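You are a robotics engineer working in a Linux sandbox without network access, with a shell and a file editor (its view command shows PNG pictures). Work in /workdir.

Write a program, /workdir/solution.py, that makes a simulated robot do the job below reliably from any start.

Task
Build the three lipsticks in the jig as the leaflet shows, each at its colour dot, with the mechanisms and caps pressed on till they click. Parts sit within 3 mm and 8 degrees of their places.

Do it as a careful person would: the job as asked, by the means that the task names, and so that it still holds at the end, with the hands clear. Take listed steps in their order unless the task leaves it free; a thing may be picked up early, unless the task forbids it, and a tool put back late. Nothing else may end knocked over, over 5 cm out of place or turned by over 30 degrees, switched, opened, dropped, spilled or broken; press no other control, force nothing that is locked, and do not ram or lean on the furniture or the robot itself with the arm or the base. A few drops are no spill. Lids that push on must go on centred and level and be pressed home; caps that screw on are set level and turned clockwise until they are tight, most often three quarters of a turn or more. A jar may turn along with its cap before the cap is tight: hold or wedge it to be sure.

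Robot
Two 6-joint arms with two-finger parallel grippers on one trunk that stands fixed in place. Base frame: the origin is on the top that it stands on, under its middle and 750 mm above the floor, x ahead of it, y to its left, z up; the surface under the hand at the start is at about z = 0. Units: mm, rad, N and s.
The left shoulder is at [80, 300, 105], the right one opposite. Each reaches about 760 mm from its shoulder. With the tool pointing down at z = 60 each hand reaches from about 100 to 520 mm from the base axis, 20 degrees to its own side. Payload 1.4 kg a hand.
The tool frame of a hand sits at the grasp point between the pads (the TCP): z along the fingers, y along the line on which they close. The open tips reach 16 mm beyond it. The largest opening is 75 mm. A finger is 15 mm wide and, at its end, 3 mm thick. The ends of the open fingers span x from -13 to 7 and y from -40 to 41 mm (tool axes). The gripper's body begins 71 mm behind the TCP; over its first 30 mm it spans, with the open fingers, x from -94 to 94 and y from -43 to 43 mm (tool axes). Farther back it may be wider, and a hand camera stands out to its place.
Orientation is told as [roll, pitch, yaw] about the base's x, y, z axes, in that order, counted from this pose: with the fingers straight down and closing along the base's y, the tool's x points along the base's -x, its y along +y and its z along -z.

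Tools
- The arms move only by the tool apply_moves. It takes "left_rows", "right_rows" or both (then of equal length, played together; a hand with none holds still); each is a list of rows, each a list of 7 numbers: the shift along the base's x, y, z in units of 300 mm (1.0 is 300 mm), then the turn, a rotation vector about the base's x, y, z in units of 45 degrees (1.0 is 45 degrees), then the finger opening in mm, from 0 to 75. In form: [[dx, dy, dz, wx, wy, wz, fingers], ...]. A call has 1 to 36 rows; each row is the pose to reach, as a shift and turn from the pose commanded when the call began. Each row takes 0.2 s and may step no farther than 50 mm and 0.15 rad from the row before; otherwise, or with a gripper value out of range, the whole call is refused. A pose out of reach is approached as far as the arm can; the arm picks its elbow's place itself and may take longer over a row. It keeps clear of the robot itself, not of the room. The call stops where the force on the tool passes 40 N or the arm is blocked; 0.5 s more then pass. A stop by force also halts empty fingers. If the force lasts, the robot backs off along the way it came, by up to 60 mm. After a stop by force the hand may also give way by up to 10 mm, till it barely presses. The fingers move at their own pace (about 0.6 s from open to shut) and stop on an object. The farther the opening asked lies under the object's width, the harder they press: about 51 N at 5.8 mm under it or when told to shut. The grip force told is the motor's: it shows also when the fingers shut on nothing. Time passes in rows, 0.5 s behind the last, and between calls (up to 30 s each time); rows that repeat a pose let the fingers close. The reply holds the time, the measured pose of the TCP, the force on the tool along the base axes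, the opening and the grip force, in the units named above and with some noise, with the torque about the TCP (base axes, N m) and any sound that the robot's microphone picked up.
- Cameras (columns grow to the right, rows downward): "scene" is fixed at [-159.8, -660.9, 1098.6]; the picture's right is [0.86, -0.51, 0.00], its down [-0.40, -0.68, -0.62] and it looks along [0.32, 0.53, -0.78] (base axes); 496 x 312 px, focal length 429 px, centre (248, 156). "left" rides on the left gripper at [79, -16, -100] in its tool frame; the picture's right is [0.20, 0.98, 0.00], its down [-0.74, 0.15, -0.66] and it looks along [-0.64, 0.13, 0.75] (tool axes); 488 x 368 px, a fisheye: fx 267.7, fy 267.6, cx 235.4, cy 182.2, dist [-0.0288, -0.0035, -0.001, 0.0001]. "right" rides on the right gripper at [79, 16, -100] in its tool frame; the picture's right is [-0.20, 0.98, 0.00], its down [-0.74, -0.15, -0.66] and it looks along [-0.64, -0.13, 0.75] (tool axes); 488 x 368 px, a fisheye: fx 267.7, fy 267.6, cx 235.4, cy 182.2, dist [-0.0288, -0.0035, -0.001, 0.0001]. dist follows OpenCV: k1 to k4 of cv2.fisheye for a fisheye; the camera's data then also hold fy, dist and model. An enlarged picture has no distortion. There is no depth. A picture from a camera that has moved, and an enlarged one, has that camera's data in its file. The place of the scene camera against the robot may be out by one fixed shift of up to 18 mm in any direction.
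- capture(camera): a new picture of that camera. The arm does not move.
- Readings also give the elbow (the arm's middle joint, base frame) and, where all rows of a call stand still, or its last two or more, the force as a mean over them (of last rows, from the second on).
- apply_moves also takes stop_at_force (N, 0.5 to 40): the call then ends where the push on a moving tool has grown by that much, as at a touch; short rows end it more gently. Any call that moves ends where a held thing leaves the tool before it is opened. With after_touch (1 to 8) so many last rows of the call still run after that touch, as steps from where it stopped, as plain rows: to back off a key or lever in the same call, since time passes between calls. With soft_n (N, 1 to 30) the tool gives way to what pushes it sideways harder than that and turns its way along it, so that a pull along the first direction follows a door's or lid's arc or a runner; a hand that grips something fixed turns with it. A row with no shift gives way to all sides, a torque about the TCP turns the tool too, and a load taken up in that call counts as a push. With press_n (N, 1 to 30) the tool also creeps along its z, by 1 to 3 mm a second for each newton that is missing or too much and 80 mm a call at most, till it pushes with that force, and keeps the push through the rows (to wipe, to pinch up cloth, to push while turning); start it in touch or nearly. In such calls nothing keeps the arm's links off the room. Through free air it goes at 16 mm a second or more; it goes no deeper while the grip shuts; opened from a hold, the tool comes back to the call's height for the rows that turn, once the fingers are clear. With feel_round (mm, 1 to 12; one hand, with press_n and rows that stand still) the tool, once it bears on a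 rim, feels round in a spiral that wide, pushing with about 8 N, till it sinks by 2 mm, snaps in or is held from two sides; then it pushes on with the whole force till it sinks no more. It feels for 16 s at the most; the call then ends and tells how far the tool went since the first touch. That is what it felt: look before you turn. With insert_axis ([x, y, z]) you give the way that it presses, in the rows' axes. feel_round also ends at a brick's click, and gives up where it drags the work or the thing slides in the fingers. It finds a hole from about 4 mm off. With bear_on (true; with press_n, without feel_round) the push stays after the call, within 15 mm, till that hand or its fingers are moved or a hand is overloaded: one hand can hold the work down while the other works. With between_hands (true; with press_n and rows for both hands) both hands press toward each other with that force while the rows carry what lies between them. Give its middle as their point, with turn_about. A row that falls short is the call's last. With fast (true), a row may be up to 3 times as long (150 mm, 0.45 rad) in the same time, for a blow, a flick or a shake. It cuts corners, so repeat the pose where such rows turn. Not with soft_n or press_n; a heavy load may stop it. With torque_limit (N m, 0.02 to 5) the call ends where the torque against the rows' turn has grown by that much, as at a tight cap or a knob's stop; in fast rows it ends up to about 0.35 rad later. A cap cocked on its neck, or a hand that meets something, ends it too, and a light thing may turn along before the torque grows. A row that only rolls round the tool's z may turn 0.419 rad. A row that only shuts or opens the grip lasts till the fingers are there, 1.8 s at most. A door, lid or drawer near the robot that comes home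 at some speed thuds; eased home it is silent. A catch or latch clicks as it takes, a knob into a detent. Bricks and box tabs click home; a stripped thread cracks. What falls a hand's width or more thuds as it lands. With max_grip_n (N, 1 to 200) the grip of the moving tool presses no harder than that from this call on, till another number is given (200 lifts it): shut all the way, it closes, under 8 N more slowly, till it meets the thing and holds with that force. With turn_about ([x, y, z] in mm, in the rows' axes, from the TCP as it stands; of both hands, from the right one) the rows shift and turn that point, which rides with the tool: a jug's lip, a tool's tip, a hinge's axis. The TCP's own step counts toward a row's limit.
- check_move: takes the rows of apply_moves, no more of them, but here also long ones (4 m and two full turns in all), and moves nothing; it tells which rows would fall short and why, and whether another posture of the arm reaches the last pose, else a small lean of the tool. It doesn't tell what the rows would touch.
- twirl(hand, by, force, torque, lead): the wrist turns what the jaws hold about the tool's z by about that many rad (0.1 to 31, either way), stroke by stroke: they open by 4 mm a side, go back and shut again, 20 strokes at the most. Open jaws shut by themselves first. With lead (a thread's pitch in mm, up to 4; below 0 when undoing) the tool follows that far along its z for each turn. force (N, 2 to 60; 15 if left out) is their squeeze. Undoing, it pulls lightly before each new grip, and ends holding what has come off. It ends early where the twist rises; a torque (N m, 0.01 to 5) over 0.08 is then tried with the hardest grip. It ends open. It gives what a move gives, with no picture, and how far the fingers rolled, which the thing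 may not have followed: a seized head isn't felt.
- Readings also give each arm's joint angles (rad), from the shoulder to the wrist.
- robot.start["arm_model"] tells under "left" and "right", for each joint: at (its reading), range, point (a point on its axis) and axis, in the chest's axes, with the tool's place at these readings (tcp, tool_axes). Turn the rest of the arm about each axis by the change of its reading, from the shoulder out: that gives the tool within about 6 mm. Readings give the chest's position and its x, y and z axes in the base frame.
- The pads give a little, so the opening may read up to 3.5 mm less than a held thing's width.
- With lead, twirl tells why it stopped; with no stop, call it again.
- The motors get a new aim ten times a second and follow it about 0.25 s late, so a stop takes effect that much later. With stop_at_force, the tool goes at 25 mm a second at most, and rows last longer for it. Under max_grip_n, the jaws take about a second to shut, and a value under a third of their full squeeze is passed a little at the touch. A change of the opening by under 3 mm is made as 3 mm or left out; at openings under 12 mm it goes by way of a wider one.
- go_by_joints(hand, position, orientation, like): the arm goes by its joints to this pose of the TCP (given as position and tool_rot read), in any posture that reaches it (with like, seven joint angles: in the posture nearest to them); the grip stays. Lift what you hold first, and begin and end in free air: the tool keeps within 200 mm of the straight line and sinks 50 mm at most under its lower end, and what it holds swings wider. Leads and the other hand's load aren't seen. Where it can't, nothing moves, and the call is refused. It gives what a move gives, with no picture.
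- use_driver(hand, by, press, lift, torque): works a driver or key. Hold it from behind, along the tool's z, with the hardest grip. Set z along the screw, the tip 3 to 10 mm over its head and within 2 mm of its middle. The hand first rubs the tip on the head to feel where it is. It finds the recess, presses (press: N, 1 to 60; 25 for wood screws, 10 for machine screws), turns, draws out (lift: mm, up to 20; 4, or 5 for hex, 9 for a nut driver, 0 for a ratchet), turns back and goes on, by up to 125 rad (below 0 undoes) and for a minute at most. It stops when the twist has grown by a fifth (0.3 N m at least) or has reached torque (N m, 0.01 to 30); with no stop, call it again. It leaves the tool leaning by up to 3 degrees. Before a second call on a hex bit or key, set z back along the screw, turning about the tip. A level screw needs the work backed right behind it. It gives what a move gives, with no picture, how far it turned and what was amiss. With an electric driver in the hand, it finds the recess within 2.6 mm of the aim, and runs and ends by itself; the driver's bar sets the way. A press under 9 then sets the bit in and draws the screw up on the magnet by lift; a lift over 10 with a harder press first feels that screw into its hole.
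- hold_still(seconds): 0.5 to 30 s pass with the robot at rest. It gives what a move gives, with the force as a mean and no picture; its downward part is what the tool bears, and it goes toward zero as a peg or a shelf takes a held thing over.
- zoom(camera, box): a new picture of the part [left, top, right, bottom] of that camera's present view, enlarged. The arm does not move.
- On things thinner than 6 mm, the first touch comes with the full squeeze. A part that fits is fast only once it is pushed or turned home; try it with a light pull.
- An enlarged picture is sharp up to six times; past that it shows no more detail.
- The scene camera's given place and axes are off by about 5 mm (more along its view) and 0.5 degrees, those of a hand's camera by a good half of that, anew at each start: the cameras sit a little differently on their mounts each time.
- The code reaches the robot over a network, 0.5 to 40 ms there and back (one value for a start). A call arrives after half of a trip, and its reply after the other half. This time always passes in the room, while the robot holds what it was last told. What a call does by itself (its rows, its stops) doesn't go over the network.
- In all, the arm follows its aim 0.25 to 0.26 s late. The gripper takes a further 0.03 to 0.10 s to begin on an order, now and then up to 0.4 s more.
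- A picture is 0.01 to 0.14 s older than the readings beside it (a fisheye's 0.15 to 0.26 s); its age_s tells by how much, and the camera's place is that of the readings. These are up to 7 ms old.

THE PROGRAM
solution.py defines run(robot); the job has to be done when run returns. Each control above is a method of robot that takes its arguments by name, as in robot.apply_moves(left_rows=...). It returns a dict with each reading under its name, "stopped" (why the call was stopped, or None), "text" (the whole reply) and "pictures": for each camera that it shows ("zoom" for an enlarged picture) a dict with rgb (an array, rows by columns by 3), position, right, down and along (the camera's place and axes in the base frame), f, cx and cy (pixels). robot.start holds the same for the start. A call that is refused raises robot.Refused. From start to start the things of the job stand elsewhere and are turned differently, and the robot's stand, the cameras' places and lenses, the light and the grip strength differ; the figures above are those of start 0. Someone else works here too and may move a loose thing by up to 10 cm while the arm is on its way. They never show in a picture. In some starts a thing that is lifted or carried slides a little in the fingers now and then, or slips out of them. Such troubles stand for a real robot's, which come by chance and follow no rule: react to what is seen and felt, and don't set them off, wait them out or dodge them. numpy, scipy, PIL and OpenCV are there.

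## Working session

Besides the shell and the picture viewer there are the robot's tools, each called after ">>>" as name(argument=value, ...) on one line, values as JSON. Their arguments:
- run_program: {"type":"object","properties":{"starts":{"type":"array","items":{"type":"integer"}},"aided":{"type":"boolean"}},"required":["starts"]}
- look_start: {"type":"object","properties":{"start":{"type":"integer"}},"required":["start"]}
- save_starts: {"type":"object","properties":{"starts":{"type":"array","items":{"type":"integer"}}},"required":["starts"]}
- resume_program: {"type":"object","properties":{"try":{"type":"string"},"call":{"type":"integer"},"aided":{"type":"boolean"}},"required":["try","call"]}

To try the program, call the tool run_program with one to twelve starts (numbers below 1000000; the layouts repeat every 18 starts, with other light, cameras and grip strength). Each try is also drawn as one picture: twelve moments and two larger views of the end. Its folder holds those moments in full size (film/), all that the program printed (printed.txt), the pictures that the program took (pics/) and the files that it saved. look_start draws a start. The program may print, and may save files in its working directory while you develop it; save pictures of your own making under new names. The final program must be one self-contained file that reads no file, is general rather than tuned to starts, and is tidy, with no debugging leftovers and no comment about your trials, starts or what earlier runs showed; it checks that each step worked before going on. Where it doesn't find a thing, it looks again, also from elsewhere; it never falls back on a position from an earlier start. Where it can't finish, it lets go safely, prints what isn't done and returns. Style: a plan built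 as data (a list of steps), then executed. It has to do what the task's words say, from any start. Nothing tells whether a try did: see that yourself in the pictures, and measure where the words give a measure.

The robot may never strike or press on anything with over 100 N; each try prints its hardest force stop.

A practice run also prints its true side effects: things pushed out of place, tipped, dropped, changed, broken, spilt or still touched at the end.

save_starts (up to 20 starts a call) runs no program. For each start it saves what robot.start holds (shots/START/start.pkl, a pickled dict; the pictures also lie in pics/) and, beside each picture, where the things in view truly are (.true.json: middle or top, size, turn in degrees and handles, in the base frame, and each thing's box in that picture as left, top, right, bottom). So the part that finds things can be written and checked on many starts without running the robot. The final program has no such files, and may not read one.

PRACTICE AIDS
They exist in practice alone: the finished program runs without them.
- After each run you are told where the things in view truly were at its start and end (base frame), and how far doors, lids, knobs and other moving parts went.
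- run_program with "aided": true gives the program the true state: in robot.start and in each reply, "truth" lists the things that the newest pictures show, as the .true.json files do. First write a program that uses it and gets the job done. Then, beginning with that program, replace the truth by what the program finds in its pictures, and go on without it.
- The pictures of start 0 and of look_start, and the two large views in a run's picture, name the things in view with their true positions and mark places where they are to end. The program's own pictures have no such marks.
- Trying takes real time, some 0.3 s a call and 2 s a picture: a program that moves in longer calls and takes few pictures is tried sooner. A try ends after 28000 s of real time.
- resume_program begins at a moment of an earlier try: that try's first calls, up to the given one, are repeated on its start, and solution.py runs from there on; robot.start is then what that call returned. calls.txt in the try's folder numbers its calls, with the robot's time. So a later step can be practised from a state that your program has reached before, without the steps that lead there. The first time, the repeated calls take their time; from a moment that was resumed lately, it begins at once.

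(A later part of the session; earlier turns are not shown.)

```bash
cd /workdir; cat dev/src/55_* dev/src/60_* dev/src/70_* dev/src/80_*
```

```text
# ---------------------------------------------------------------- calibration

class Calibration:
    """Finds each camera's place on its hand from the fingers, and the errors of the joints and
    the place of the jig from sightings of the jig."""

    def __init__(self, room):
        self.room, self.fingers, self.solutions, self.dots = room, {}, {}, []
        self.sightings = {arm: [] for arm in room.arms}

    def measure_mount(self, arm):
        picture = arm.look(arm.pose.outward(grid([-30, 8], [-58, 58], [-25, 22])))
        fingers = Body(picture.screens.pop().shape, Pose(np.zeros(3)))
        picture.camera = arm.nominal
        changes = shifts(span(9, 0.6), span(7, 0.6), span(9, 0.6))
        fit = picture.fit([fingers], spread(4.0, 0.4 * DEG), changes=changes, step=0.6)
        if fit.support < 0.4:
            raise Setback(f'the {arm.side} camera does not show its fingers clearly')
        self.fingers[arm] = fit.pose, np.linalg.cholesky(fit.covariance + spread(0.3, 0.1 * DEG))
        arm.mount = fit.pose.inverse() @ arm.nominal

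    def learn(self, arm, picture, fit):
        """Adds a sighting, and fits the arm's errors and the jig's place to all that the arm has seen."""
        to_camera = np.kron(np.eye(2), picture.camera.R.T)
        covariance = to_camera @ (fit.covariance + spread(0.5, 0.15 * DEG)) @ to_camera.T
        seen = picture.camera.inverse() @ fit.pose
        self.sightings[arm].append((picture.joints, seen.p, seen.R, np.linalg.inv(np.linalg.cholesky(covariance))))
        joints, places, turns, whiten = map(np.array, zip(*self.sightings[arm]))
        fingers, looseness = self.fingers[arm]

        def unpack(x):
            jig = Pose([fit.pose.p[0] + 50 * x[0], fit.pose.p[1] + 50 * x[1], JIG.TOP], turn(UP * x[2]))
            mount = fingers.nudged(looseness @ x[21:]).inverse() @ arm.nominal
            return jig, Misreading(arm.chain, x[3:21].reshape(3, 6)), mount

        def misfit(x):
            jig, model, mount = unpack(x)
            miss = ((model.pose_at(joints) @ mount).inverse() @ jig).change_to(Pose(places, turns))
            miss = (whiten @ miss[..., None]).ravel()
            return np.r_[x, miss / (1 + (miss / 3) ** 2) ** 0.25]

        self.solutions[arm] = least_squares(misfit, self.solutions.get(arm, np.zeros(27)), ftol=1e-3).x
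        self.room.jig, arm.model, arm.mount = unpack(self.solutions[arm])

    def sight(self, arm, points):
        """Looks for the jig in a picture of the points, and learns from it if it shows."""
        picture = arm.look(points)
        fit = find_jig(picture)
        if fit.support < 0.55 or fit.count < 150:
            return False
        self.learn(arm, picture, fit)
        self.read_dots(picture, fit.pose)
        return True

    def read_dots(self, picture, jig):
        """Names the holes by their dots: the reddest one, the one most unlike it and the third."""
        dots = [jig.outward(circle(dot, 3.5, 16)[:, :3]) for dot in JIG.DOTS]
        if picture.shows(np.vstack(dots)).all():
            self.dots.append([picture.colour(dot) for dot in dots])
            red, green, blue = np.median(self.dots, 0).T
            self.room.holes = dict(zip(('teal', 'black', 'red'), np.argsort(2 * red - green - blue)))

    def discover(self):
        for bearing, arm in product(np.array([35, 0, 65]) * DEG, self.room.arms):
            self.room.make_way_for(arm)
            arm.travel(arm.station(bearing * arm.inward, 210, 190, 15 * DEG), tolerance=20)
            if arm not in self.fingers:
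                self.measure_mount(arm)
            if self.sight(arm, arm.pose.outward(grid([-140, 60], [-200, 200], [200]))):
                return
        raise Setback('the jig is nowhere to be seen')

    def perform(self, arm):
        """Sights the jig from several sides."""
        self.room.make_way_for(arm)
        for swing, tilt, distance in [(0, 20, 330), (-50, 10, 270), (0, 0, 250), (50, 10, 270), (0, 40, 300)]:
            pose, cost = self.room.viewpoint(arm, self.room.jig.p, swing * DEG, tilt * DEG, distance)
            if cost < np.inf:
                arm.travel(pose, tolerance=20)
                if arm not in self.fingers:
                    self.measure_mount(arm)
                self.sight(arm, self.room.jig.outward(JIG.CORNERS * 1.25))


# ---------------------------------------------------------------- searching

def find_leaflet(room):
    """Measures where the leaflet stands, so that the hands can work close to it."""
    usual = room.jig @ LEAFLET.USUAL
    arm = min(room.arms, key=lambda arm: arm.chain.polar(usual.p)[0])
    bearing = arm.chain.polar(usual.p)[1]
    room.make_way_for(arm)
    arm.travel(arm.station(bearing, 230, 230, 50 * DEG), tolerance=20)
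    picture = arm.look(usual.outward(LEAFLET.CORNERS * [1, 1.5, 1.1]))
    x, y, yaw = grid(span(44, 4), span(40, 4), span(12, 2) * DEG).T
    prior = spread([20, 20, 3], np.array([0.5, 3, 4]) * DEG)
    fit = max((picture.fit([Body(LEAFLET, usual.shifted([0, aside, 0]))], prior,
                           changes=np.c_[x, y, np.zeros((len(x), 3)), yaw], step=8.0) for aside in (-80, 0, 80)),
              key=lambda fit: fit.support)
    room.leaflet = fit.pose if fit.support > 0.4 else None


def look_at(room, spot, swing=0.0):
    """A picture of the table round a spot, from the arm that has the best view, if either has one."""
    (pose, cost), arm = min(((room.viewpoint(arm, spot, swing), arm) for arm in room.arms),
                            key=lambda option: option[0][1])
    if cost == np.inf:
        return None
    room.make_way_for(arm)
    arm.travel(pose, tolerance=20)
    return arm.look(spot + grid([-85, 85], [-90, 90], [-20, 30]))


def survey(room, enough, near=None):
    """Looks over the table, outward from a place, and again from other sides, until it has seen enough."""
    for swing, shift in [(0, 0), (45, 55), (-45, -55)]:
        spots = [np.array([x + shift / 2, room.jig.p[1] + y + shift, 20.0])
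                 for k, y in enumerate(span(340, 170)) for x in [110, 270, 430][::(-1) ** k]]
        if near is not None:
            spots = [np.r_[near[:2], 20.0]] + sorted(spots, key=lambda spot: np.linalg.norm(spot - near))
        for spot in spots:
            picture = look_at(room, spot, swing * DEG)
            if picture:
                room.update(picture)
            if near is not None and enough():
                return
        if enough():
            return
# ---------------------------------------------------------------- handling

# How each kind of part is gripped and put in: its width at the fingers, the length that they leave
# bare at its foot, and the heights of its foot over the jig's top when it enters, is let go and rests.
Fitting = namedtuple('Fitting', 'width bare entry release rest clicks')
FITTINGS = {
    'base': Fitting(24.0, 14.5, 0.0, -12.0, -12.0, False),
    'weight': Fitting(18.0, 4.5, 18.0, 14.2, -9.0, False),
    'mechanism': Fitting(16.8, 33.0, 18.0, 4.0, 4.0, True),
    'bullet': Fitting(11.6, 21.0, 58.0, 40.0, 25.0, False),
    'collar': Fitting(24.0, 2.5, 63.0, 20.0, 20.0, False),
    'cap': Fitting(24.0, 13.0, 63.0, 29.0, 29.0, True),
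}
PLAY = 18.0


def hold_for(kind, tilts):
    """The tool's poses in a part's frame when it grips the part at these tilts."""
    R = attitude(0.0, tilts)
    height = FITTINGS[kind].bare + 5.6 * np.sin(np.abs(tilts)) + np.cos(tilts)
    return Pose(np.multiply.outer(height, UP) - R @ Fingers.PINCH, R)


def best_heading(room, arm, kind, holds, pose):
    """For each hold, the turn about its own axis at which the arm is best placed to have a part at
    the pose: the part's pose so turned, and the cost, which is infinite where none will do."""
    swings = span(100, 10) * DEG
    own = np.arctan2(holds.R[:, 0, 1], holds.R[:, 1, 1])
    headings = arm.chain.polar(pose.p)[1] + swings + own[:, None]
    R = turn(headings.reshape(-1, 1) * UP)
    parts = Pose(np.broadcast_to(pose.p, (len(R), 3)), pose.R @ R)
    tools = parts @ holds[np.repeat(np.arange(len(own)), len(swings))]
    points = (tools[:, None] @ Pose(hand_points(FITTINGS[kind].width + PLAY))).p
    sight = pose.p + ((tools @ arm.mount).p - pose.p)[:, None] * np.linspace(0.1, 0.9, 25)[:, None]
    margin = np.minimum(arm.margin(tools), arm.margin(tools.shifted(UP * 50)))
    clutter, furniture = room.clutter_gap(points, pose.p).min(-1), room.furniture_gap(arm, points).min(-1)
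    cost = (np.tile(swings / (60 * DEG), len(own)) ** 2 + 3 * np.clip(1 - margin / 0.25, 0, 1) ** 2
            + 8 * np.clip(1 - clutter / 14, 0, 1) ** 2 + 8 * np.clip(1 - furniture / 35, 0, 1) ** 2
            + 4 * np.clip(1 - room.clutter_gap(sight, pose.p).min(-1) / 14, 0, 1.5) ** 2
            + (arm.chain.polar(tools.p)[0] / 450) ** 4)
    cost = np.where((margin > 0.03) & (clutter > 2) & (furniture > 6), cost, np.inf).reshape(len(own), -1)
    best = np.argmin(cost, 1)
    return parts[best + len(swings) * np.arange(len(own))], cost.min(1)


Grasp = namedtuple('Grasp', 'cost arm part stance hold')


def plan_grasp(room, part, goal):
    """The best way for either arm to take a part so that it can then bring it to the goal."""
    tilts, options = np.arange(5, 41, 5) * DEG, []
    holds = hold_for(part.kind, tilts)
    for arm in room.arms:
        stances, cost = best_heading(room, arm, part.kind, holds, part.pose)
        cost = cost + best_heading(room, arm, part.kind, holds, goal)[1] + ((tilts - 8 * DEG) / (20 * DEG)) ** 2
        best = np.argmin(cost)
        options.append(Grasp(cost[best], arm, part, stances[best], holds[best]))
    return min(options, key=lambda grasp: grasp.cost)


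def close_up(arm, *bodies):
    """A picture that the bodies just fill."""
    return arm.look(np.vstack([pose.outward(circle(UP * z, shape.radius + 5, 8)[:, :3])
                               for shape, pose in bodies for z in (-4, shape.height + 3)]))


def still_holds(arm):
    return abs(arm.reading('width') + 1.5 - FITTINGS[arm.load.kind].width) < 2.5


def measure_load(arm, *also):
    """Measures how the load sits in the fingers, where it may have slid or swung. Returns the picture,
    which also holds the other bodies, and the load as a body in it."""
    if not still_holds(arm):
        raise Setback(f'the {arm.load} is not between the fingers')
    own = arm.load.pose
    own = own.nudged(np.r_[0, -own.p[1], 0, np.cross(own.axis, unit(own.axis * [1, 0, 1]))])
    picture = close_up(arm, Body(arm.load.shape, arm.pose @ own), *also)
    pose, pinch, across = picture.tool @ own, picture.tool.outward(Fingers.PINCH), picture.tool.R[:, 1]
    axes = np.c_[np.cross(across, pose.axis), across, pose.axis]
    ahead, along, pitch = grid(span(4, 0.8), span(8, 0.8), span(12, 1.5) * DEG).T
    spins = np.outer(pitch, across)
    changes = np.c_[np.c_[ahead, 0 * ahead, along] @ axes.T + np.cross(spins, pose.p - pinch), spins]
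    prior = spread([2.0, 1.0, 2.0], np.array([0.5, 3.0, 0.1]) * DEG, axes)
    fit = max((picture.fit([Body(arm.load.shape, pose)], prior, changes=some, step=0.9) for some in (None, changes)),
              key=lambda fit: fit.support)
    if fit.support < 0.4:
        raise Setback(f'the {arm.load} does not show in the fingers as it should')
    arm.load.pose = picture.tool.inverse() @ fit.pose
    return picture, Body(arm.load.shape, fit.pose)


def pick(room, grasp):
    """Takes a part, and leaves it as the arm's load with its pose in the tool's frame."""
    _, arm, wanted, stance, hold = grasp
    fitting = FITTINGS[wanted.kind]
    room.make_way_for(arm)
    arm.opening = fitting.width + PLAY
    arm.travel((stance @ hold).shifted(UP * max(0.0, 68 - stance.p[2] - fitting.bare)))
    room.update(arm.look(stance.outward(grid([-50, 50], [-65, 65], [0, 45]))))
    part = next((part for part in room.loose
                 if str(part) == str(wanted) and np.linalg.norm(part.pose.p - stance.p) < 14), None)
    if part is None:
        raise Setback(f'the {wanted} is not where it was seen')
    stance = Pose(part.pose.p, stance.R)
    if room.clutter_gap((stance @ hold).outward(hand_points(arm.opening)), stance.p).min() < 0:
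        raise Setback(f'there is no longer room for the hand round the {part}')
    for lift, tolerance, reach in [(part.shape.height + 5 - fitting.bare, 3.0, 7.0), (0.0, 1.3, 3.0)]:
        arm.settle((stance @ hold).shifted(UP * lift), tolerance, step=10.0, stop_at_force=15)
        picture = close_up(arm, Body(part.shape, stance))
        fit = fit_standing(picture, part.shape, stance, reach)
        if fit.support < 0.45:
            room.loose.remove(part)
            raise Setback(f'the {part} is not under the fingers')
        stance = Pose(fit.pose.p, stance.R)
    room.loose.remove(part)
    arm.load = Part(part.kind, part.colour, picture.tool.inverse() @ stance)
    arm.set_fingers(0.0)
    if still_holds(arm):
        arm.glide(arm.pose.shifted(UP * 15))
    measure_load(arm)


def bring(room, arm, goal, height):
    """Carries the load to a height over the goal. Returns the goal, turned as suits the arm."""
    stances, cost = best_heading(room, arm, arm.load.kind, arm.load.pose.inverse()[None], goal)
    if cost[0] == np.inf:
        raise Setback(f'the {arm.load} sits in the fingers so that it cannot be put in its place')
    arm.travel(stances[0].shifted(UP * height) @ arm.load.pose.inverse())
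    return stances[0]


def let_go(arm):
    """Opens the fingers and lifts them straight off the load."""
    arm.set_fingers(FITTINGS[arm.load.kind].width + PLAY)
    arm.load = None
    arm.glide(arm.pose.shifted(UP * 45), step=12.0)


def put_down(room, arm, spot):
    """Stands the load on the table."""
    part = arm.load
    spot = bring(room, arm, spot, 30.0)
    measure_load(arm)
    start = spot.shifted(UP * 10) @ part.pose.inverse()
    arm.settle(start, 2.0)
    arm.bear_down(start, 20.0, 3.0)
    room.loose.append(Part(part.kind, part.colour, Pose(arm.pose.outward(part.pose.p))))
    let_go(arm)


def line_up(room, arm, hole):
    """Brings the load to just over its seat, by pictures that show both. Returns the pose at which
    its foot would be in line with the seat and level with the jig's top, and the jig's pose."""
    fitting, jig = FITTINGS[arm.load.kind], room.jig
    seat = bring(room, arm, room.seat(hole, fitting.release), fitting.entry - fitting.release + 25)
    level = Pose(JIG.HOLES[hole], jig.R.T @ seat.R)
    held = measure_load(arm)[1]
    picture = arm.look(jig.outward(level.p + grid([-40, 32], [-85, 85], [0, fitting.entry])))
    fit = picture.fit([Body(JIG, jig)] + [part.body for part in room.built(jig)], spread(5.0, 0.7 * DEG),
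                      [held], shifts(span(12, 1.5), span(12, 1.5), span(6, 2)), step=2.5)
    if fit.support < 0.35:
        raise Setback('the jig does not show as it should')
    jig = fit.pose
    for gap, gain, tolerance in [(14, 1, None), (8, 0.6, 0), (4, 0.6, 0.8), *[(4, 0.9, 0.9)] * 2, *[(4, 0.7, 1.3)] * 4]:
        arm.ease(jig @ level.shifted(UP * (fitting.entry + gap)) @ arm.load.pose.inverse(), gain)
        if tolerance is not None:
            picture, held = measure_load(arm, Body(SHAPES['collar'], jig @ level.shifted(UP * (fitting.entry - 15))))
            jig = fit_stack(room, picture, hole, jig, [held])
            miss = (jig @ level).inward(held.pose.p)
            if np.hypot(*miss[:2]) < tolerance:
                return jig @ level, jig
    raise Setback(f'the {arm.load} does not come into line with its seat')


def fit_stack(room, picture, hole, jig, others):
    """The jig's pose as it follows from one stack, or from its empty hole."""
    bodies = [Body(part.shape, jig @ part.pose) for part in room.stacks[hole]] or [Body(JIG, jig)]
    fit = picture.fit(bodies, spread(1.5, 0.1 * DEG), [*others, Body(JIG, jig)],
                      shifts(span(4, 0.5), span(4, 0.5)), step=0.8)
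    if fit.support < 0.35:
        raise Setback('the seat does not show as it should')
    return fit.pose @ bodies[0].pose.inverse() @ jig


def insert(room, arm, hole):
    """Puts the load in its place on a stack and lets go of it. Returns the jig's pose."""
    part, fitting = arm.load, FITTINGS[arm.load.kind]
    level, jig = line_up(room, arm, hole)
    start = arm.pose
    distance = level.inward(start.outward(part.pose.p))[2] - fitting.release
    arm.bear_down(start, distance - 3 * fitting.clicks, 8.0)
    short = distance - (start.p[2] - arm.pose.p[2])
    if fitting.clicks:
        home = short < 6 and arm.bear_down(start, distance, 30.0, for_click=True)
    else:
        home = short < 2.2
    if not home:
        arm.glide(start.shifted(UP * 6), step=8.0)
        raise Setback(f'the {part} does not go home')
    room.stacks[hole].append(Part(part.kind, part.colour, Pose(JIG.HOLES[hole] + UP * fitting.rest)))
    let_go(arm)
    return jig


def check_top(room, arm, hole, jig):
    """Makes sure that the part last put on a stack shows in its place."""
    part = room.stacks[hole].pop()
    pose = jig @ part.pose
    picture = close_up(arm, Body(part.shape, pose), Body(SHAPES['base'], jig @ Pose(JIG.HOLES[hole] - UP * 8)))
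    jig = fit_stack(room, picture, hole, jig, [Body(part.shape, pose)])
    below = [Body(JIG, jig)] + [Body(other.shape, jig @ other.pose) for other in room.stacks[hole]]
    fit = picture.fit([Body(part.shape, jig @ part.pose)], spread([0.5, 0.5, 2.0], 0.5 * DEG), below,
                      shifts(span(1, 0.5), span(1, 0.5), span(4, 0.5)), step=0.8)
    room.stacks[hole].append(part)
# ---------------------------------------------------------------- the job

Step = namedtuple('Step', 'kind colour dot')
BULLETS = {'red': 'pink', 'black': 'red', 'teal': 'purple'}
PLAN = [Step(kind, {'base': dot, 'cap': dot, 'bullet': bullet}.get(kind, ''), dot)
        for kind in ('base', 'weight', 'mechanism', 'bullet', 'collar', 'cap') for dot, bullet in BULLETS.items()]


def fitting_parts(room, step):
    return [part for part in room.loose if (part.kind, part.colour) == (step.kind, step.colour)]


def all_found(room, steps):
    return all(len(fitting_parts(room, step)) >= sum(other[:2] == step[:2] for other in steps) for step in steps)


def prepare(room):
    calibration = Calibration(room)
    calibration.discover()
    for arm in room.arms:
        calibration.perform(arm)
    find_leaflet(room)
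    survey(room, lambda: all_found(room, PLAN))


def free_spots(room):
    """Places on the bare table in front of the jig, the roomiest first."""
    places = room.jig.outward(grid([-75, -100, -125], span(75, 25), [-JIG.TOP]))
    room_round = np.minimum(room.clutter_gap(places), room.furniture_gap(None, places))
    return [Pose(places[k]) for k in np.argsort(-np.minimum(room_round, 70), kind='stable') if room_round[k] > 30]


def fetch(room, step, near):
    """Gets the step's part into a hand that can bring it to the jig; by way of the other hand if need be."""
    if not fitting_parts(room, step):
        survey(room, lambda: fitting_parts(room, step), near)
    if not fitting_parts(room, step):
        raise Setback('the part is nowhere to be seen')
    seat = room.seat(room.holes[step.dot], FITTINGS[step.kind].release)
    grasp = min((plan_grasp(room, part, seat) for part in fitting_parts(room, step)), key=lambda grasp: grasp.cost)
    if grasp.cost < np.inf:
        return grasp, None
    for spot in free_spots(room):
        grasp = plan_grasp(room, grasp.part, spot)
        if grasp.cost + plan_grasp(room, Part(step.kind, step.colour, spot), seat).cost < np.inf:
            return grasp, spot
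    raise Setback(f'neither arm can get at the {grasp.part}')


def carry_out(room, step):
    hole, near = room.holes[step.dot], room.jig.p
    for _ in range(8):
        arm = next((arm for arm in room.arms if arm.load), None)
        try:
            if arm is None:
                grasp, spot = fetch(room, step, near)
                arm, near = grasp.arm, grasp.part.pose.p
                pick(room, grasp)
                if spot:
                    put_down(room, arm, spot)
                    continue
            check_top(room, arm, hole, insert(room, arm, hole))
            return
        except Setback as setback:
            log('SETBACK', setback); print('SETBACK', step, setback)
            if arm and arm.load and not still_holds(arm):
                _TAG[0] = 'lost'
                near, arm.load = arm.pose.p, None
                arm.set_fingers(arm.WIDE)
                for swing in (0, 50 * DEG):
                    look_at(room, np.r_[near[:2], 20], swing)
                raise
    raise Setback('too many setbacks')
```

```bash
cd /workdir; cat dev/mk.py dev/tail_rec.py dev/tail_go.py dev/show.py dev/plan0.py dev/ds.py dev/det7.py; cat mont.py
```

```text
"""mk.py [tail.py] -> solution.py ; without a tail the final program"""
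import sys,glob
src=''.join(open(f).read().rstrip('\n')+'\n\n\n' for f in sorted(glob.glob('/workdir/dev/src/*.py'))).rstrip('\n')+'\n'
open('/workdir/dev/sol.py','w').write(src)
for t in sys.argv[1:]: src+='\n\n'+open(t).read()
open('/workdir/solution.py','w').write(src)
print(len(src.splitlines()),'lines')
# ---- development only: recording
import pickle, time as _time, re as _re, os as _os, traceback as _tb
np.set_printoptions(suppress=True, precision=2, linewidth=200)
_VIEWS, _TAG, _LAST, _N = [], [''], {}, [0]
def log(*a, **k): print(*a, file=open('log.txt', 'a'))
class _Spy:
    def __init__(s, robot): s.r, s.start, s.Refused = robot, robot.start, robot.Refused
    def __getattr__(s, name):
        def call(**kw):
            _N[0] += 1
            out = getattr(s.r, name)(**kw); _LAST[name] = out
            if out.get('truth'): _LAST['truth'] = out['truth']
            if name != 'zoom': open('texts.txt', 'a').write(f'#{_N[0]} {name} {[(k, v) for k, v in kw.items() if "rows" not in k]}\n{out["text"]}\n')
            return out
        return call
_look = Arm.look
def _rec_look(self, points):
    pic = _look(self, points)
    r = _LAST['zoom']; d = r['pictures']['zoom']
    pic.index = len(_VIEWS)
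    pic.rgb = d['rgb']
    _VIEWS.append(dict(side=self.side, f=d['f'], cx=d['cx'], cy=d['cy'], png=cv2.imencode('.png', d['rgb'])[1], cam=(pic.camera.p, pic.camera.R), call=_N[0],
                       tool=(pic.tool.p, pic.tool.R), q=pic.joints, width=float(self.reading('width')), truth=r.get('truth'), tag=_TAG[0], fits=[]))
    return pic
Arm.look = _rec_look
def _name(shape): return next((k for k, v in SHAPES.items() if v is shape), type(shape).__name__)
_fit = Picture.fit
def _rec_fit(self, bodies, prior, others=(), changes=None, step=1.5):
    import sys
    f = _fit(self, bodies, prior, others, changes, step)
    who = sys._getframe(1).f_code.co_name
    if who in ('fit_standing', '<genexpr>', '<listcomp>'): who = sys._getframe(2).f_code.co_name
    if who not in ('recognise', 'update', 'find_jig', 'measure_mount') and hasattr(self, 'index'):
        move = f.pose @ bodies[0].pose.inverse()
        pack = lambda bs: [(_name(s), p.p.copy(), p.R.copy()) for s, p in bs]
        _VIEWS[self.index]['fits'].append(dict(who=who, before=pack(bodies), after=pack([Body(s, move @ p) for s, p in bodies]), others=pack(others), prior=prior, support=f.support, cov=f.covariance))
        c = bodies[0].pose.change_to(f.pose)
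        log(f'    v{self.index} {who} {_name(bodies[0].shape)} sup {f.support:.2f} n {f.count} px/mm {self.scale(f.pose.p):.1f} moved', c[:3], c[3:] / DEG, 'sd', np.sqrt(np.diag(f.covariance))[:3])
    return f
Picture.fit = _rec_fit
_send = Arm.send
def _rec_send(self, changes, **options):
    before = self.pose
    r = _send(self, changes, **options)
    c = before.change_to(self.pose)
    extra = ' '.join(l for l in r['text'].splitlines() if _re.search('sound|heard|click|thud|felt|slid|slip|left the', l, _re.I))
    if np.linalg.norm(changes[-1][:3]) < 60 or r['stopped'] or extra:
        log(f'  #{_N[0]} {self.side[0]} x{len(changes)} ask', changes[-1][:3], 'got', c[:3], 'F', self.reading('wrist_force'), 'w', self.reading('width'), options or '', r['stopped'] or '', extra[:200])
    return r
Arm.send = _rec_send
def _save(**more):
    pickle.dump(dict(views=_VIEWS, **more), open('views.pkl', 'wb'))
class _Dump(pickle.Pickler):
    def persistent_id(s, o):
        if isinstance(o, _Spy): return 'robot'
        if isinstance(o, type) and o.__name__ in globals() and globals()[o.__name__] is o and o.__module__ == Pose.__module__: return 'class ' + o.__name__
class _Load(pickle.Unpickler):
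    def persistent_load(s, k): return s.robot if k == 'robot' else globals()[k[6:]]
def _checkpoint(room, k):
    replies = [(a.reply, a.lens) for a in room.arms]
    for a in room.arms: a.reply, a.lens = None, dict(a.lens, rgb=np.zeros(a.lens['rgb'].shape[:2] + (0,)))
    _Dump(open(f'ck{k:02d}.pkl', 'wb')).dump((room, _N[0]))
    for a, (r, l) in zip(room.arms, replies): a.reply, a.lens = r, l
def _restore(robot, path):
    u = _Load(open(path, 'rb')); u.robot = robot
    room, _N[0] = u.load()
    for a in room.arms: a.reply = robot.start
    return room
def run(robot):
    robot = _Spy(robot)
    try:
        if RESUME:
            room, first = _restore(robot, f'/workdir/runs/{RESUME[0]}/ck{RESUME[1]:02d}.pkl'), RESUME[1]
        else:
            room, first = Room([Arm(robot, side) for side in ('left', 'right')]), 0
            _TAG[0] = 'prepare'
            prepare(room)
            log('holes', room.holes, 'leaflet', room.leaflet and room.leaflet.p)
            log('PARTS', *[f'{p} {p.pose.p.round()} {p.support:.2f};' for p in room.loose])
        for k, step in list(enumerate(PLAN))[first:LAST]:
            _checkpoint(room, k)
            _TAG[0] = f'{k} {step.kind}'
            log(f'STEP {k} {step} at call {_N[0]}')
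            carry_out(room, step)
    except Setback as e:
        print('GAVE UP', e)
    except Exception:
        _tb.print_exc()
    finally:
        _save()
"""show.py run v1 v2 ... : recorded views with their fits drawn"""
from ds import *
def shape(n): return SHAPES.get(n) or {'Jig':JIG,'Leaflet':LEAFLET}[n]
def bodies(L): return [Body(shape(n),Pose(p,R)) for n,p,R in L]
def render(D,i,plain=False):
    v=D['views'][i];p=pic(v);im=p.rgb.copy()
    for f,c in zip([] if plain else v.get('fits',[]),[(255,255,0),(0,255,255),(255,0,255)]*9):
        for u in p.project(p.outline(bodies(f['after']),bodies(f['others']))[:,:3]): cv2.circle(im,tuple(int(x) for x in u),1,c,-1)
    return label(im,f"v{i} {v['tag']} "+' '.join('%.2f'%f['support'] for f in v.get('fits',[])))
def folder(r): return glob.glob(f'/workdir/runs/{r}*')[0]
if __name__=='__main__':
    D=load(folder(sys.argv[1]));ids=[]
    for a in sys.argv[2:]:
        ids+=list(range(int(a.split(':')[0]),int(a.split(':')[1])+1)) if ':' in a else [int(a)]
    n=len(ids);sheet([render(D,i) for i in ids],min(n,3 if n<7 else 4),scale=1.0 if n<4 else 0.8 if n<7 else 0.65)
from ds import *
import pickle,time
LAB,TF=pickle.load(open('/tmp/det1.pkl','rb'))
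from det0 import kind_of
class R_:
    def __init__(s,k): s.start=pickle.load(open(f'/workdir/shots/{k}/start.pkl','rb'))
def make(s):
    D=load(SURVEY[s]);A,b,T=TF[s];r=R_(s);room=Room([Arm(r,k) for k in('left','right')]);room.jig=Pose(*D['jig'])
    L=[v for v in D['views'] if v['tag']=='leaflet']
    if L:
        picture=pic(L[0]);usual=room.jig@LEAFLET.USUAL
        x, y, yaw = grid(span(44, 4), span(40, 4), span(12, 2) * DEG).T
        prior = spread([20, 20, 3], np.array([0.5, 3, 4]) * DEG)
        room.leaflet = max((picture.fit([Body(LEAFLET, usual.shifted([0, aside, 0]))], prior,changes=np.c_[x, y, np.zeros((len(x), 3)), yaw], step=8.0) for aside in (-80, 0, 80)),key=lambda fit: fit.support).pose
    for n,p in T:
        k=kind_of(n);room.loose.append(Part(k,n.split()[0] if k in('base','cap','bullet') else '',Pose(np.r_[A@p+b,0 if k=='bullet' else 4])))
    room.holes=dict(red=0,black=1,teal=2)
    return room
if __name__=='__main__':
  for s in range(18):
    room=make(s);out=[];t=time.time()
    for step in PLAN:
        hole=room.holes[step.dot];seat=room.jig@Pose(JIG.HOLES[hole]+UP*FITTINGS[step.kind].release)
        c=[plan_grasp(room,p,seat) for p in fitting_parts(room,step)]
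        if c:
            g=min(c,key=lambda g:g.cost);room.loose.remove(g.part)
            out.append('%s%d:%.0f'%(g.arm.side[0],round(np.degrees(np.arccos(-g.hold.R[2,2]))),g.cost))
        else: out.append('?')
        room.stacks[hole].append(Part(step.kind,step.colour,Pose(JIG.HOLES[hole]+UP*FITTINGS[step.kind].rest)))
    print(s,*out,'%.0fs'%(time.time()-t))
"""offline access to recorded views"""
import sys,glob,pickle,re
sys.path.insert(0,'/workdir/dev')
from sol import *
np.set_printoptions(suppress=True,precision=2,linewidth=170)
SURVEY={int(re.search(r'start(\d+)',d).group(1)):d for d in sorted(glob.glob('/workdir/runs/01[2345]_start*'))}
def load(d): return pickle.load(open(d+'/views.pkl','rb'))
def pic(v):
    rgb=cv2.imdecode(v['png'],1); tool=Pose(*v['tool'])
    p=Picture(dict(rgb=rgb,f=v['f'],cx=v['cx'],cy=v['cy']),Pose(*v['cam']),[Body(Fingers(v['width']),tool)])
    p.rgb=rgb;p.tool=tool; return p
def truth(D):
    T={}
    for v in D['views']:
        for t in v['truth'] or []: T[(t['name'],tuple(t['centre']))]=t
    return list(T.values())
def draw(p,bodies,colour=(255,255,0),img=None,scale=1):
    img=cv2.resize(p.rgb,None,fx=scale,fy=scale,interpolation=cv2.INTER_CUBIC) if img is None else img
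    if bodies:
        for u in p.project(p.outline(bodies)[:,:3])*scale: cv2.circle(img,tuple(int(x) for x in u),0 if scale==1 else 1,colour,-1)
    return img
def sheet(imgs,cols,out='/tmp/m.png',scale=1.0):
    imgs=[cv2.resize(i,None,fx=scale,fy=scale,interpolation=cv2.INTER_AREA) if scale!=1 else i for i in imgs]
    h=max(i.shape[0] for i in imgs);w=max(i.shape[1] for i in imgs)
    M=np.zeros((h*((len(imgs)+cols-1)//cols),w*cols,3),np.uint8)
    for k,i in enumerate(imgs): M[k//cols*h:k//cols*h+i.shape[0],k%cols*w:k%cols*w+i.shape[1]]=i
    cv2.imwrite(out,M[...,::-1])
def label(img,text,at=(3,14),colour=(255,255,0)):
    img=np.ascontiguousarray(img); cv2.putText(img,str(text),tuple(int(a) for a in at),0,0.45,(0,0,0),3); cv2.putText(img,str(text),tuple(int(a) for a in at),0,0.45,colour,1); return img
from det0 import *
LAB,TF=pickle.load(open('/tmp/det1.pkl','rb'))
def job(s):
    cv2.setNumThreads(1)
    D=load(SURVEY[s]);A,b,T=TF[s];room=Room([]);room.jig=Pose(*D['jig'])
    L=[v for v in D['views'] if v['tag']=='leaflet'];txt=''
    if L:
        picture=pic(L[0]);usual=room.jig@LEAFLET.USUAL
        x, y, yaw = grid(span(44, 4), span(40, 4), span(12, 2) * DEG).T
        prior = spread([20, 20, 3], np.array([0.5, 3, 4]) * DEG)
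        fit = max((picture.fit([Body(LEAFLET, usual.shifted([0, aside, 0]))], prior,changes=np.c_[x, y, np.zeros((len(x), 3)), yaw], step=8.0) for aside in (-80, 0, 80)),key=lambda fit: fit.support)
        room.leaflet=fit.pose; txt='leaf %.2f %s'%(fit.support,(fit.pose.p-room.jig.p).round())
    for i,v in enumerate(D['views']):
        if v['tag']=='survey':
            room.update(pic(v))
            for q in room.loose: q.view=getattr(q,'view',i)
    M=room.loose;out=[];used=[];E=[]
    for n,p in T:
        m=[q for q in M if q.kind==kind_of(n) and np.linalg.norm(A@p+b-q.pose.p[:2])<12 and (not q.colour or n.startswith(q.colour))]
        used+=m;E+=[np.linalg.norm(A@p+b-q.pose.p[:2]) for q in m]
        if not m: out.append(f'MISS {n} {p}')
    out+=[f'FALSE {q} {(q.pose.p[:2]-[0,D["jig"][0][1]]).round()} {q.support:.2f} v{q.view}' for q in M if q not in used]
    print(s,txt,'min %.2f err %.1f'%(min(q.support for q in used),max(E)),*out,sep=' | ',flush=True)
if __name__=='__main__':
    with mp.Pool(2) as P: P.map(job,[int(a) for a in sys.argv[1:]] or sorted(SURVEY),1)
import sys
from PIL import Image, ImageDraw
def mont(files,out,cols=2,scale=1.0,label=True):
    ims=[Image.open(f).convert('RGB') for f in files]
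    ims=[i.resize((int(i.width*scale),int(i.height*scale)),Image.LANCZOS) for i in ims]
    w=max(i.width for i in ims);h=max(i.height for i in ims)
    rows=(len(ims)+cols-1)//cols
    M=Image.new('RGB',(w*cols,h*rows))
    for k,i in enumerate(ims):
        if label: ImageDraw.Draw(i).text((3,3),'/'.join(files[k].split('/')[-3:]).replace('/pics',''),fill=(255,255,0))
        M.paste(i,((k%cols)*w,(k//cols)*h))
    M.save(out)
if __name__=='__main__':
    mont(sys.argv[4:],sys.argv[1],int(sys.argv[2]),float(sys.argv[3]))
```

```bash
cd /workdir; echo "RESUME, LAST = None, 18" > /tmp/cfg.py; python dev/mk.py dev/tail_rec.py /tmp/cfg.py dev/tail_go.py; ls /tmp/det1.pkl
```

```text
1428 lines
/tmp/det1.pkl
```

>>> run_program(starts=[7], aided=true)

```text
start 7: the program ran to its end; ended at 867 s after 754 calls; force stops 0; side effects: none; picture: runs/021_start7/film.png
truly, at the start (base frame, mm): red lipstick base middle [249.0, 255.0, 19.0], turned -81.0 degrees; steel weight middle [255.0, -187.0, 10.0], turned -89.0 degrees; pink dummy bullet middle [340.0, 46.0, 20.0], turned 75.0 degrees; gold collar middle [309.0, 264.0, 9.0], turned -81.0 degrees; black lipstick base middle [258.0, 199.0, 19.0], turned -81.0 degrees; steel weight middle [256.0, -243.0, 10.0], turned -89.0 degrees; red dummy bullet middle [339.0, 88.0, 20.0], turned 145.0 degrees; gold collar middle [315.0, -186.0, 9.0], turned -89.0 degrees; teal lipstick base middle [240.0, 310.0, 19.0], turned -81.0 degrees; steel weight middle [257.0, -299.0, 10.0], turned -89.0 degrees; purple dummy bullet middle [90.0, -11.0, 20.0], turned -21.0 degrees; gold collar middle [317.0, -298.0, 9.0], turned -89.0 degrees; silver mechanism middle [375.0, -185.0, 31.0], turned -89.0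 degrees; red lipstick cap middle [377.0, 218.0, 24.0], turned -81.0 degrees; silver mechanism middle [376.0, -241.0, 31.0], turned -89.0 degrees; black lipstick cap middle [359.0, 329.0, 24.0], turned -81.0 degrees
truly, at the end (base frame, mm): red lipstick base middle [279.0, 96.0, 23.0], turned -126.0 degrees; pink dummy bullet middle [279.0, 95.0, 65.0], turned 61.0 degrees; gold collar middle [279.0, 96.0, 45.0], turned -115.0 degrees; black lipstick base middle [279.0, 30.0, 23.0], turned -111.0 degrees; red dummy bullet middle [279.0, 30.0, 65.0], turned 140.0 degrees; gold collar middle [279.0, -36.0, 45.0], turned -53.0 degrees; teal lipstick base middle [279.0, -36.0, 23.0], turned -170.0 degrees; silver mechanism middle [279.0, -36.0, 51.0], turned -59.0 degrees; red lipstick cap middle [279.0, 96.0, 69.0], turned -109.0 degrees; black lipstick cap middle [279.0, 30.0, 69.0], turned -137.0 degrees; teal lipstick cap middle [279.0, -36.0, 69.0], turned -127.0 degrees; blue nest middle [260.0, -396.0, 21.0], turned -90.0 degrees; bullet rack middle [390.0, 30.0, 7.0], turned -90.0 degrees; red nest middle [260.0, -508.0, 21.0], turned -90.0 degrees; brass thumb nut middle [322.0, -452.0, 17.0], turned -90.0 degrees; brass thumb nut middle [322.0, -394.0, 17.0], turned -90.0 degrees
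SETBACK Step(kind='weight', colour='', dot='black') the weight does not go home
SETBACK Step(kind='mechanism', colour='', dot='red') the mechanism does not go home
SETBACK Step(kind='bullet', colour='pink', dot='red') the pink bullet does not go home
SETBACK Step(kind='cap', colour='teal', dot='teal') the teal cap is not where it was seen
SETBACK Step(kind='cap', colour='teal', dot='teal') the teal cap is not where it was seen
```

View /workdir/runs/021_start7/film.png

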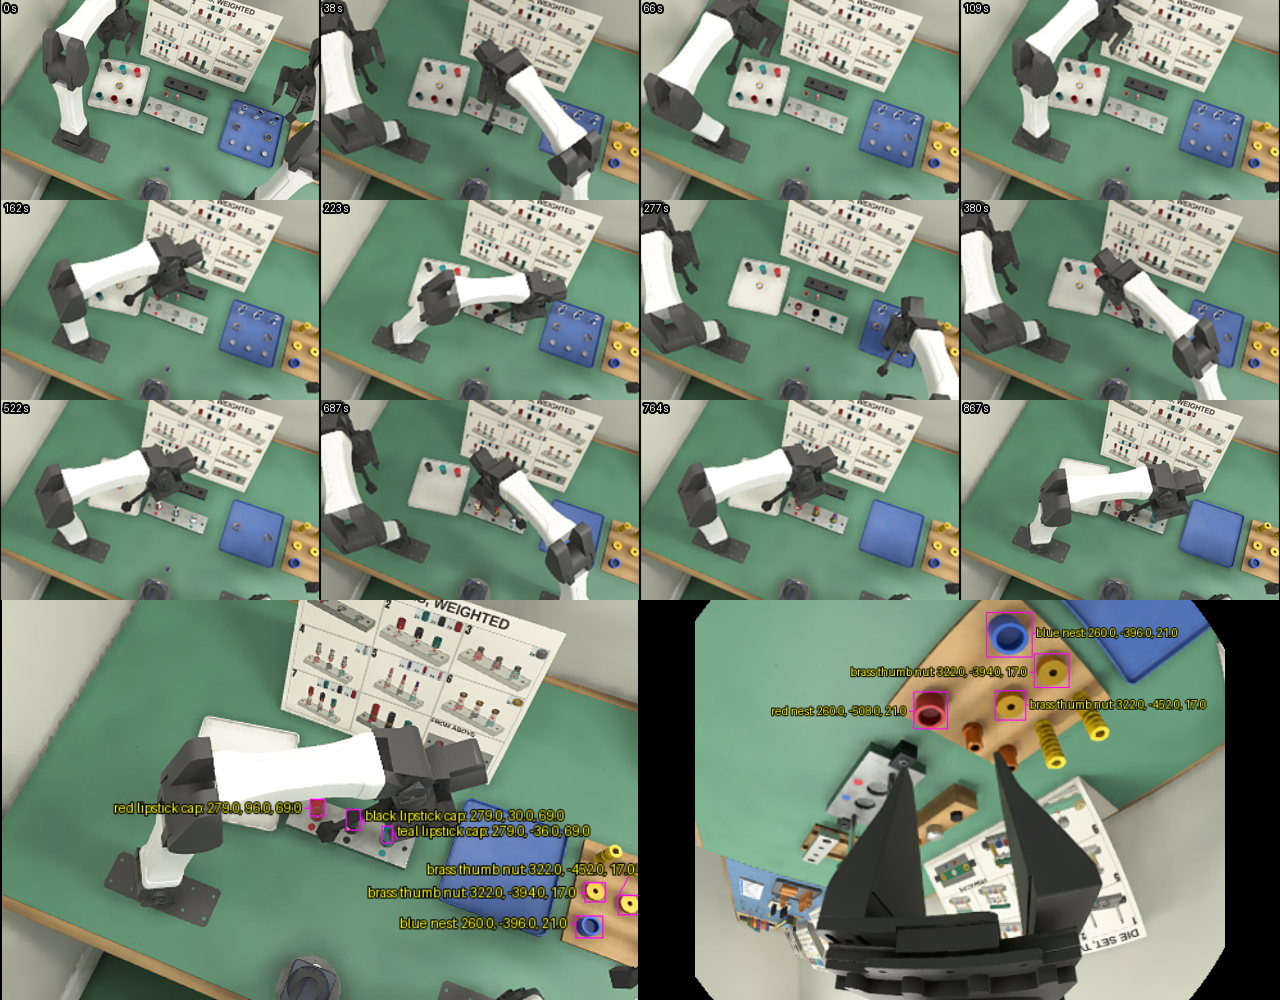

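```bash
cd /workdir; grep -n "STEP\|SETBACK\|snap\|check_top" runs/021_start7/log.txt | cut -c1-170
```

```text
12:STEP 0 Step(kind='base', colour='red', dot='red') at call 70
40:    v37 check_top base sup 0.87 n 204 px/mm 8.7 moved [ 0.04 -0.39 -0.22] [ 0.28 -0.6  -0.02] sd [0.13 0.08 0.13]
41:STEP 1 Step(kind='base', colour='black', dot='black') at call 96
74:    v47 check_top base sup 0.86 n 203 px/mm 8.6 moved [ 0.4   0.21 -0.08] [ 0.21 -0.49 -0.02] sd [0.11 0.11 0.13]
75:STEP 2 Step(kind='base', colour='teal', dot='teal') at call 125
105:    v56 check_top base sup 0.90 n 203 px/mm 9.1 moved [ 0.1   0.39 -0.13] [ 0.06 -0.59 -0.02] sd [0.1  0.11 0.13]
106:STEP 3 Step(kind='weight', colour='', dot='red') at call 152
139:    v65 check_top weight sup 0.64 n 32 px/mm 9.0 moved [-0.66  0.54 -0.72] [-0.28  0.    0.  ] sd [0.27 0.36 0.6 ]
140:STEP 4 Step(kind='weight', colour='', dot='black') at call 183
173:SETBACK the weight does not go home
216:    v83 check_top weight sup 0.67 n 37 px/mm 9.2 moved [ 1.07 -0.5  -0.11] [ 0.18 -0.05  0.  ] sd [0.28 0.28 0.58]
217:STEP 5 Step(kind='weight', colour='', dot='teal') at call 241
254:    v94 check_top weight sup 0.85 n 37 px/mm 9.3 moved [-0.67  0.54 -0.91] [-0.1  -0.12  0.  ] sd [0.28 0.24 0.62]
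255:STEP 6 Step(kind='mechanism', colour='', dot='red') at call 271
290:SETBACK the mechanism does not go home
317:  #323 r x5 ask [-0.1   0.1  -9.02] got [ 0.1   0.96 -1.24] F [-1.7 -1.9 14.2] w 15.6   heard: snap
322:    v108 check_top mechanism sup 0.80 n 250 px/mm 6.2 moved [-0.26 -0.45  1.18] [ 0.18 -0.58  0.  ] sd [0.05 0.06 0.13]
323:STEP 7 Step(kind='mechanism', colour='', dot='black') at call 327
376:  #370 r x5 ask [-0.11  0.07 -9.03] got [ 1.3   1.17 -1.52] F [-2.  -3.5 19.2] w 15.6   heard: snap
381:    v121 check_top mechanism sup 0.78 n 250 px/mm 6.4 moved [ 0.07  0.09 -0.06] [ 0.06 -0.18  0.  ] sd [0.05 0.05 0.13]
382:STEP 8 Step(kind='mechanism', colour='', dot='teal') at call 374
417:  #407 r x5 ask [-0.11  0.05 -9.03] got [-0.69 -0.62 -1.3 ] F [-1.1 -1.6 15. ] w 15.3   heard: snap
422:    v130 check_top mechanism sup 0.76 n 249 px/mm 6.4 moved [ 0.13  0.14 -0.21] [ 0.13 -0.07  0.  ] sd [0.06 0.05 0.13]
423:STEP 9 Step(kind='bullet', colour='pink', dot='red') at call 411
464:SETBACK the pink bullet does not go home
490:    v147 check_top bullet sup 0.74 n 41 px/mm 6.8 moved [ 0.63 -0.86 -0.71] [0.34 0.61 0.01] sd [0.33 0.21 0.38]
491:STEP 10 Step(kind='bullet', colour='red', dot='black') at call 462
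520:    v156 check_top bullet sup 0.76 n 40 px/mm 6.8 moved [ 0.09 -0.07  0.33] [0.27 0.36 0.  ] sd [0.28 0.27 0.36]
521:STEP 11 Step(kind='bullet', colour='purple', dot='teal') at call 488
559:    v167 check_top bullet sup 0.70 n 42 px/mm 6.8 moved [0.26 0.4  0.18] [-0.41  0.75 -0.01] sd [0.29 0.25 0.37]
560:STEP 12 Step(kind='collar', colour='', dot='red') at call 520
606:    v179 check_top collar sup 0.56 n 136 px/mm 9.1 moved [0.18 0.31 2.35] [ 0.05  0.32 -0.  ] sd [0.12 0.06 0.23]
607:STEP 13 Step(kind='collar', colour='', dot='black') at call 558
642:    v188 check_top collar sup 0.79 n 100 px/mm 9.2 moved [-0.05  0.14 -0.25] [0.14 0.06 0.01] sd [0.07 0.11 0.15]
643:STEP 14 Step(kind='collar', colour='', dot='teal') at call 591
682:    v198 check_top collar sup 0.73 n 101 px/mm 9.3 moved [ 0.1   0.49 -0.39] [ 0.3  -0.02  0.01] sd [0.08 0.1  0.15]
683:STEP 15 Step(kind='cap', colour='red', dot='red') at call 625
715:  #656 l x3 ask [-0.07 -0.02 -4.73] got [-0.48  0.5  -1.21] F [-0.2 -0.1 10.4] w 22.8   heard: snap
720:    v207 check_top cap sup 0.77 n 195 px/mm 6.1 moved [ 0.2  -0.03 -0.84] [ 0.05  0.19 -0.01] sd [0.06 0.05 0.1 ]
721:STEP 16 Step(kind='cap', colour='black', dot='black') at call 660
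762:  #697 l x4 ask [-0.14 -0.05 -9.03] got [-0.28  1.12 -1.45] F [-0.8  0.4 14.5] w 22.8   heard: snap
767:    v217 check_top cap sup 0.82 n 196 px/mm 6.2 moved [-0.21  0.18  0.51] [-0.01  0.02 -0.  ] sd [0.06 0.05 0.09]
768:STEP 17 Step(kind='cap', colour='teal', dot='teal') at call 701
771:SETBACK the teal cap is not where it was seen
775:SETBACK the teal cap is not where it was seen
823:  #750 l x5 ask [-0.14 -0.06 -9.03] got [-0.69  0.81 -0.98] F [-2.8  3.5 20.9] w 22.5   heard: snap
828:    v230 check_top cap sup 0.83 n 196 px/mm 5.9 moved [ 0.   -0.24  0.41] [ 0.07 -0.1   0.01] sd [0.05 0.06 0.09]
```

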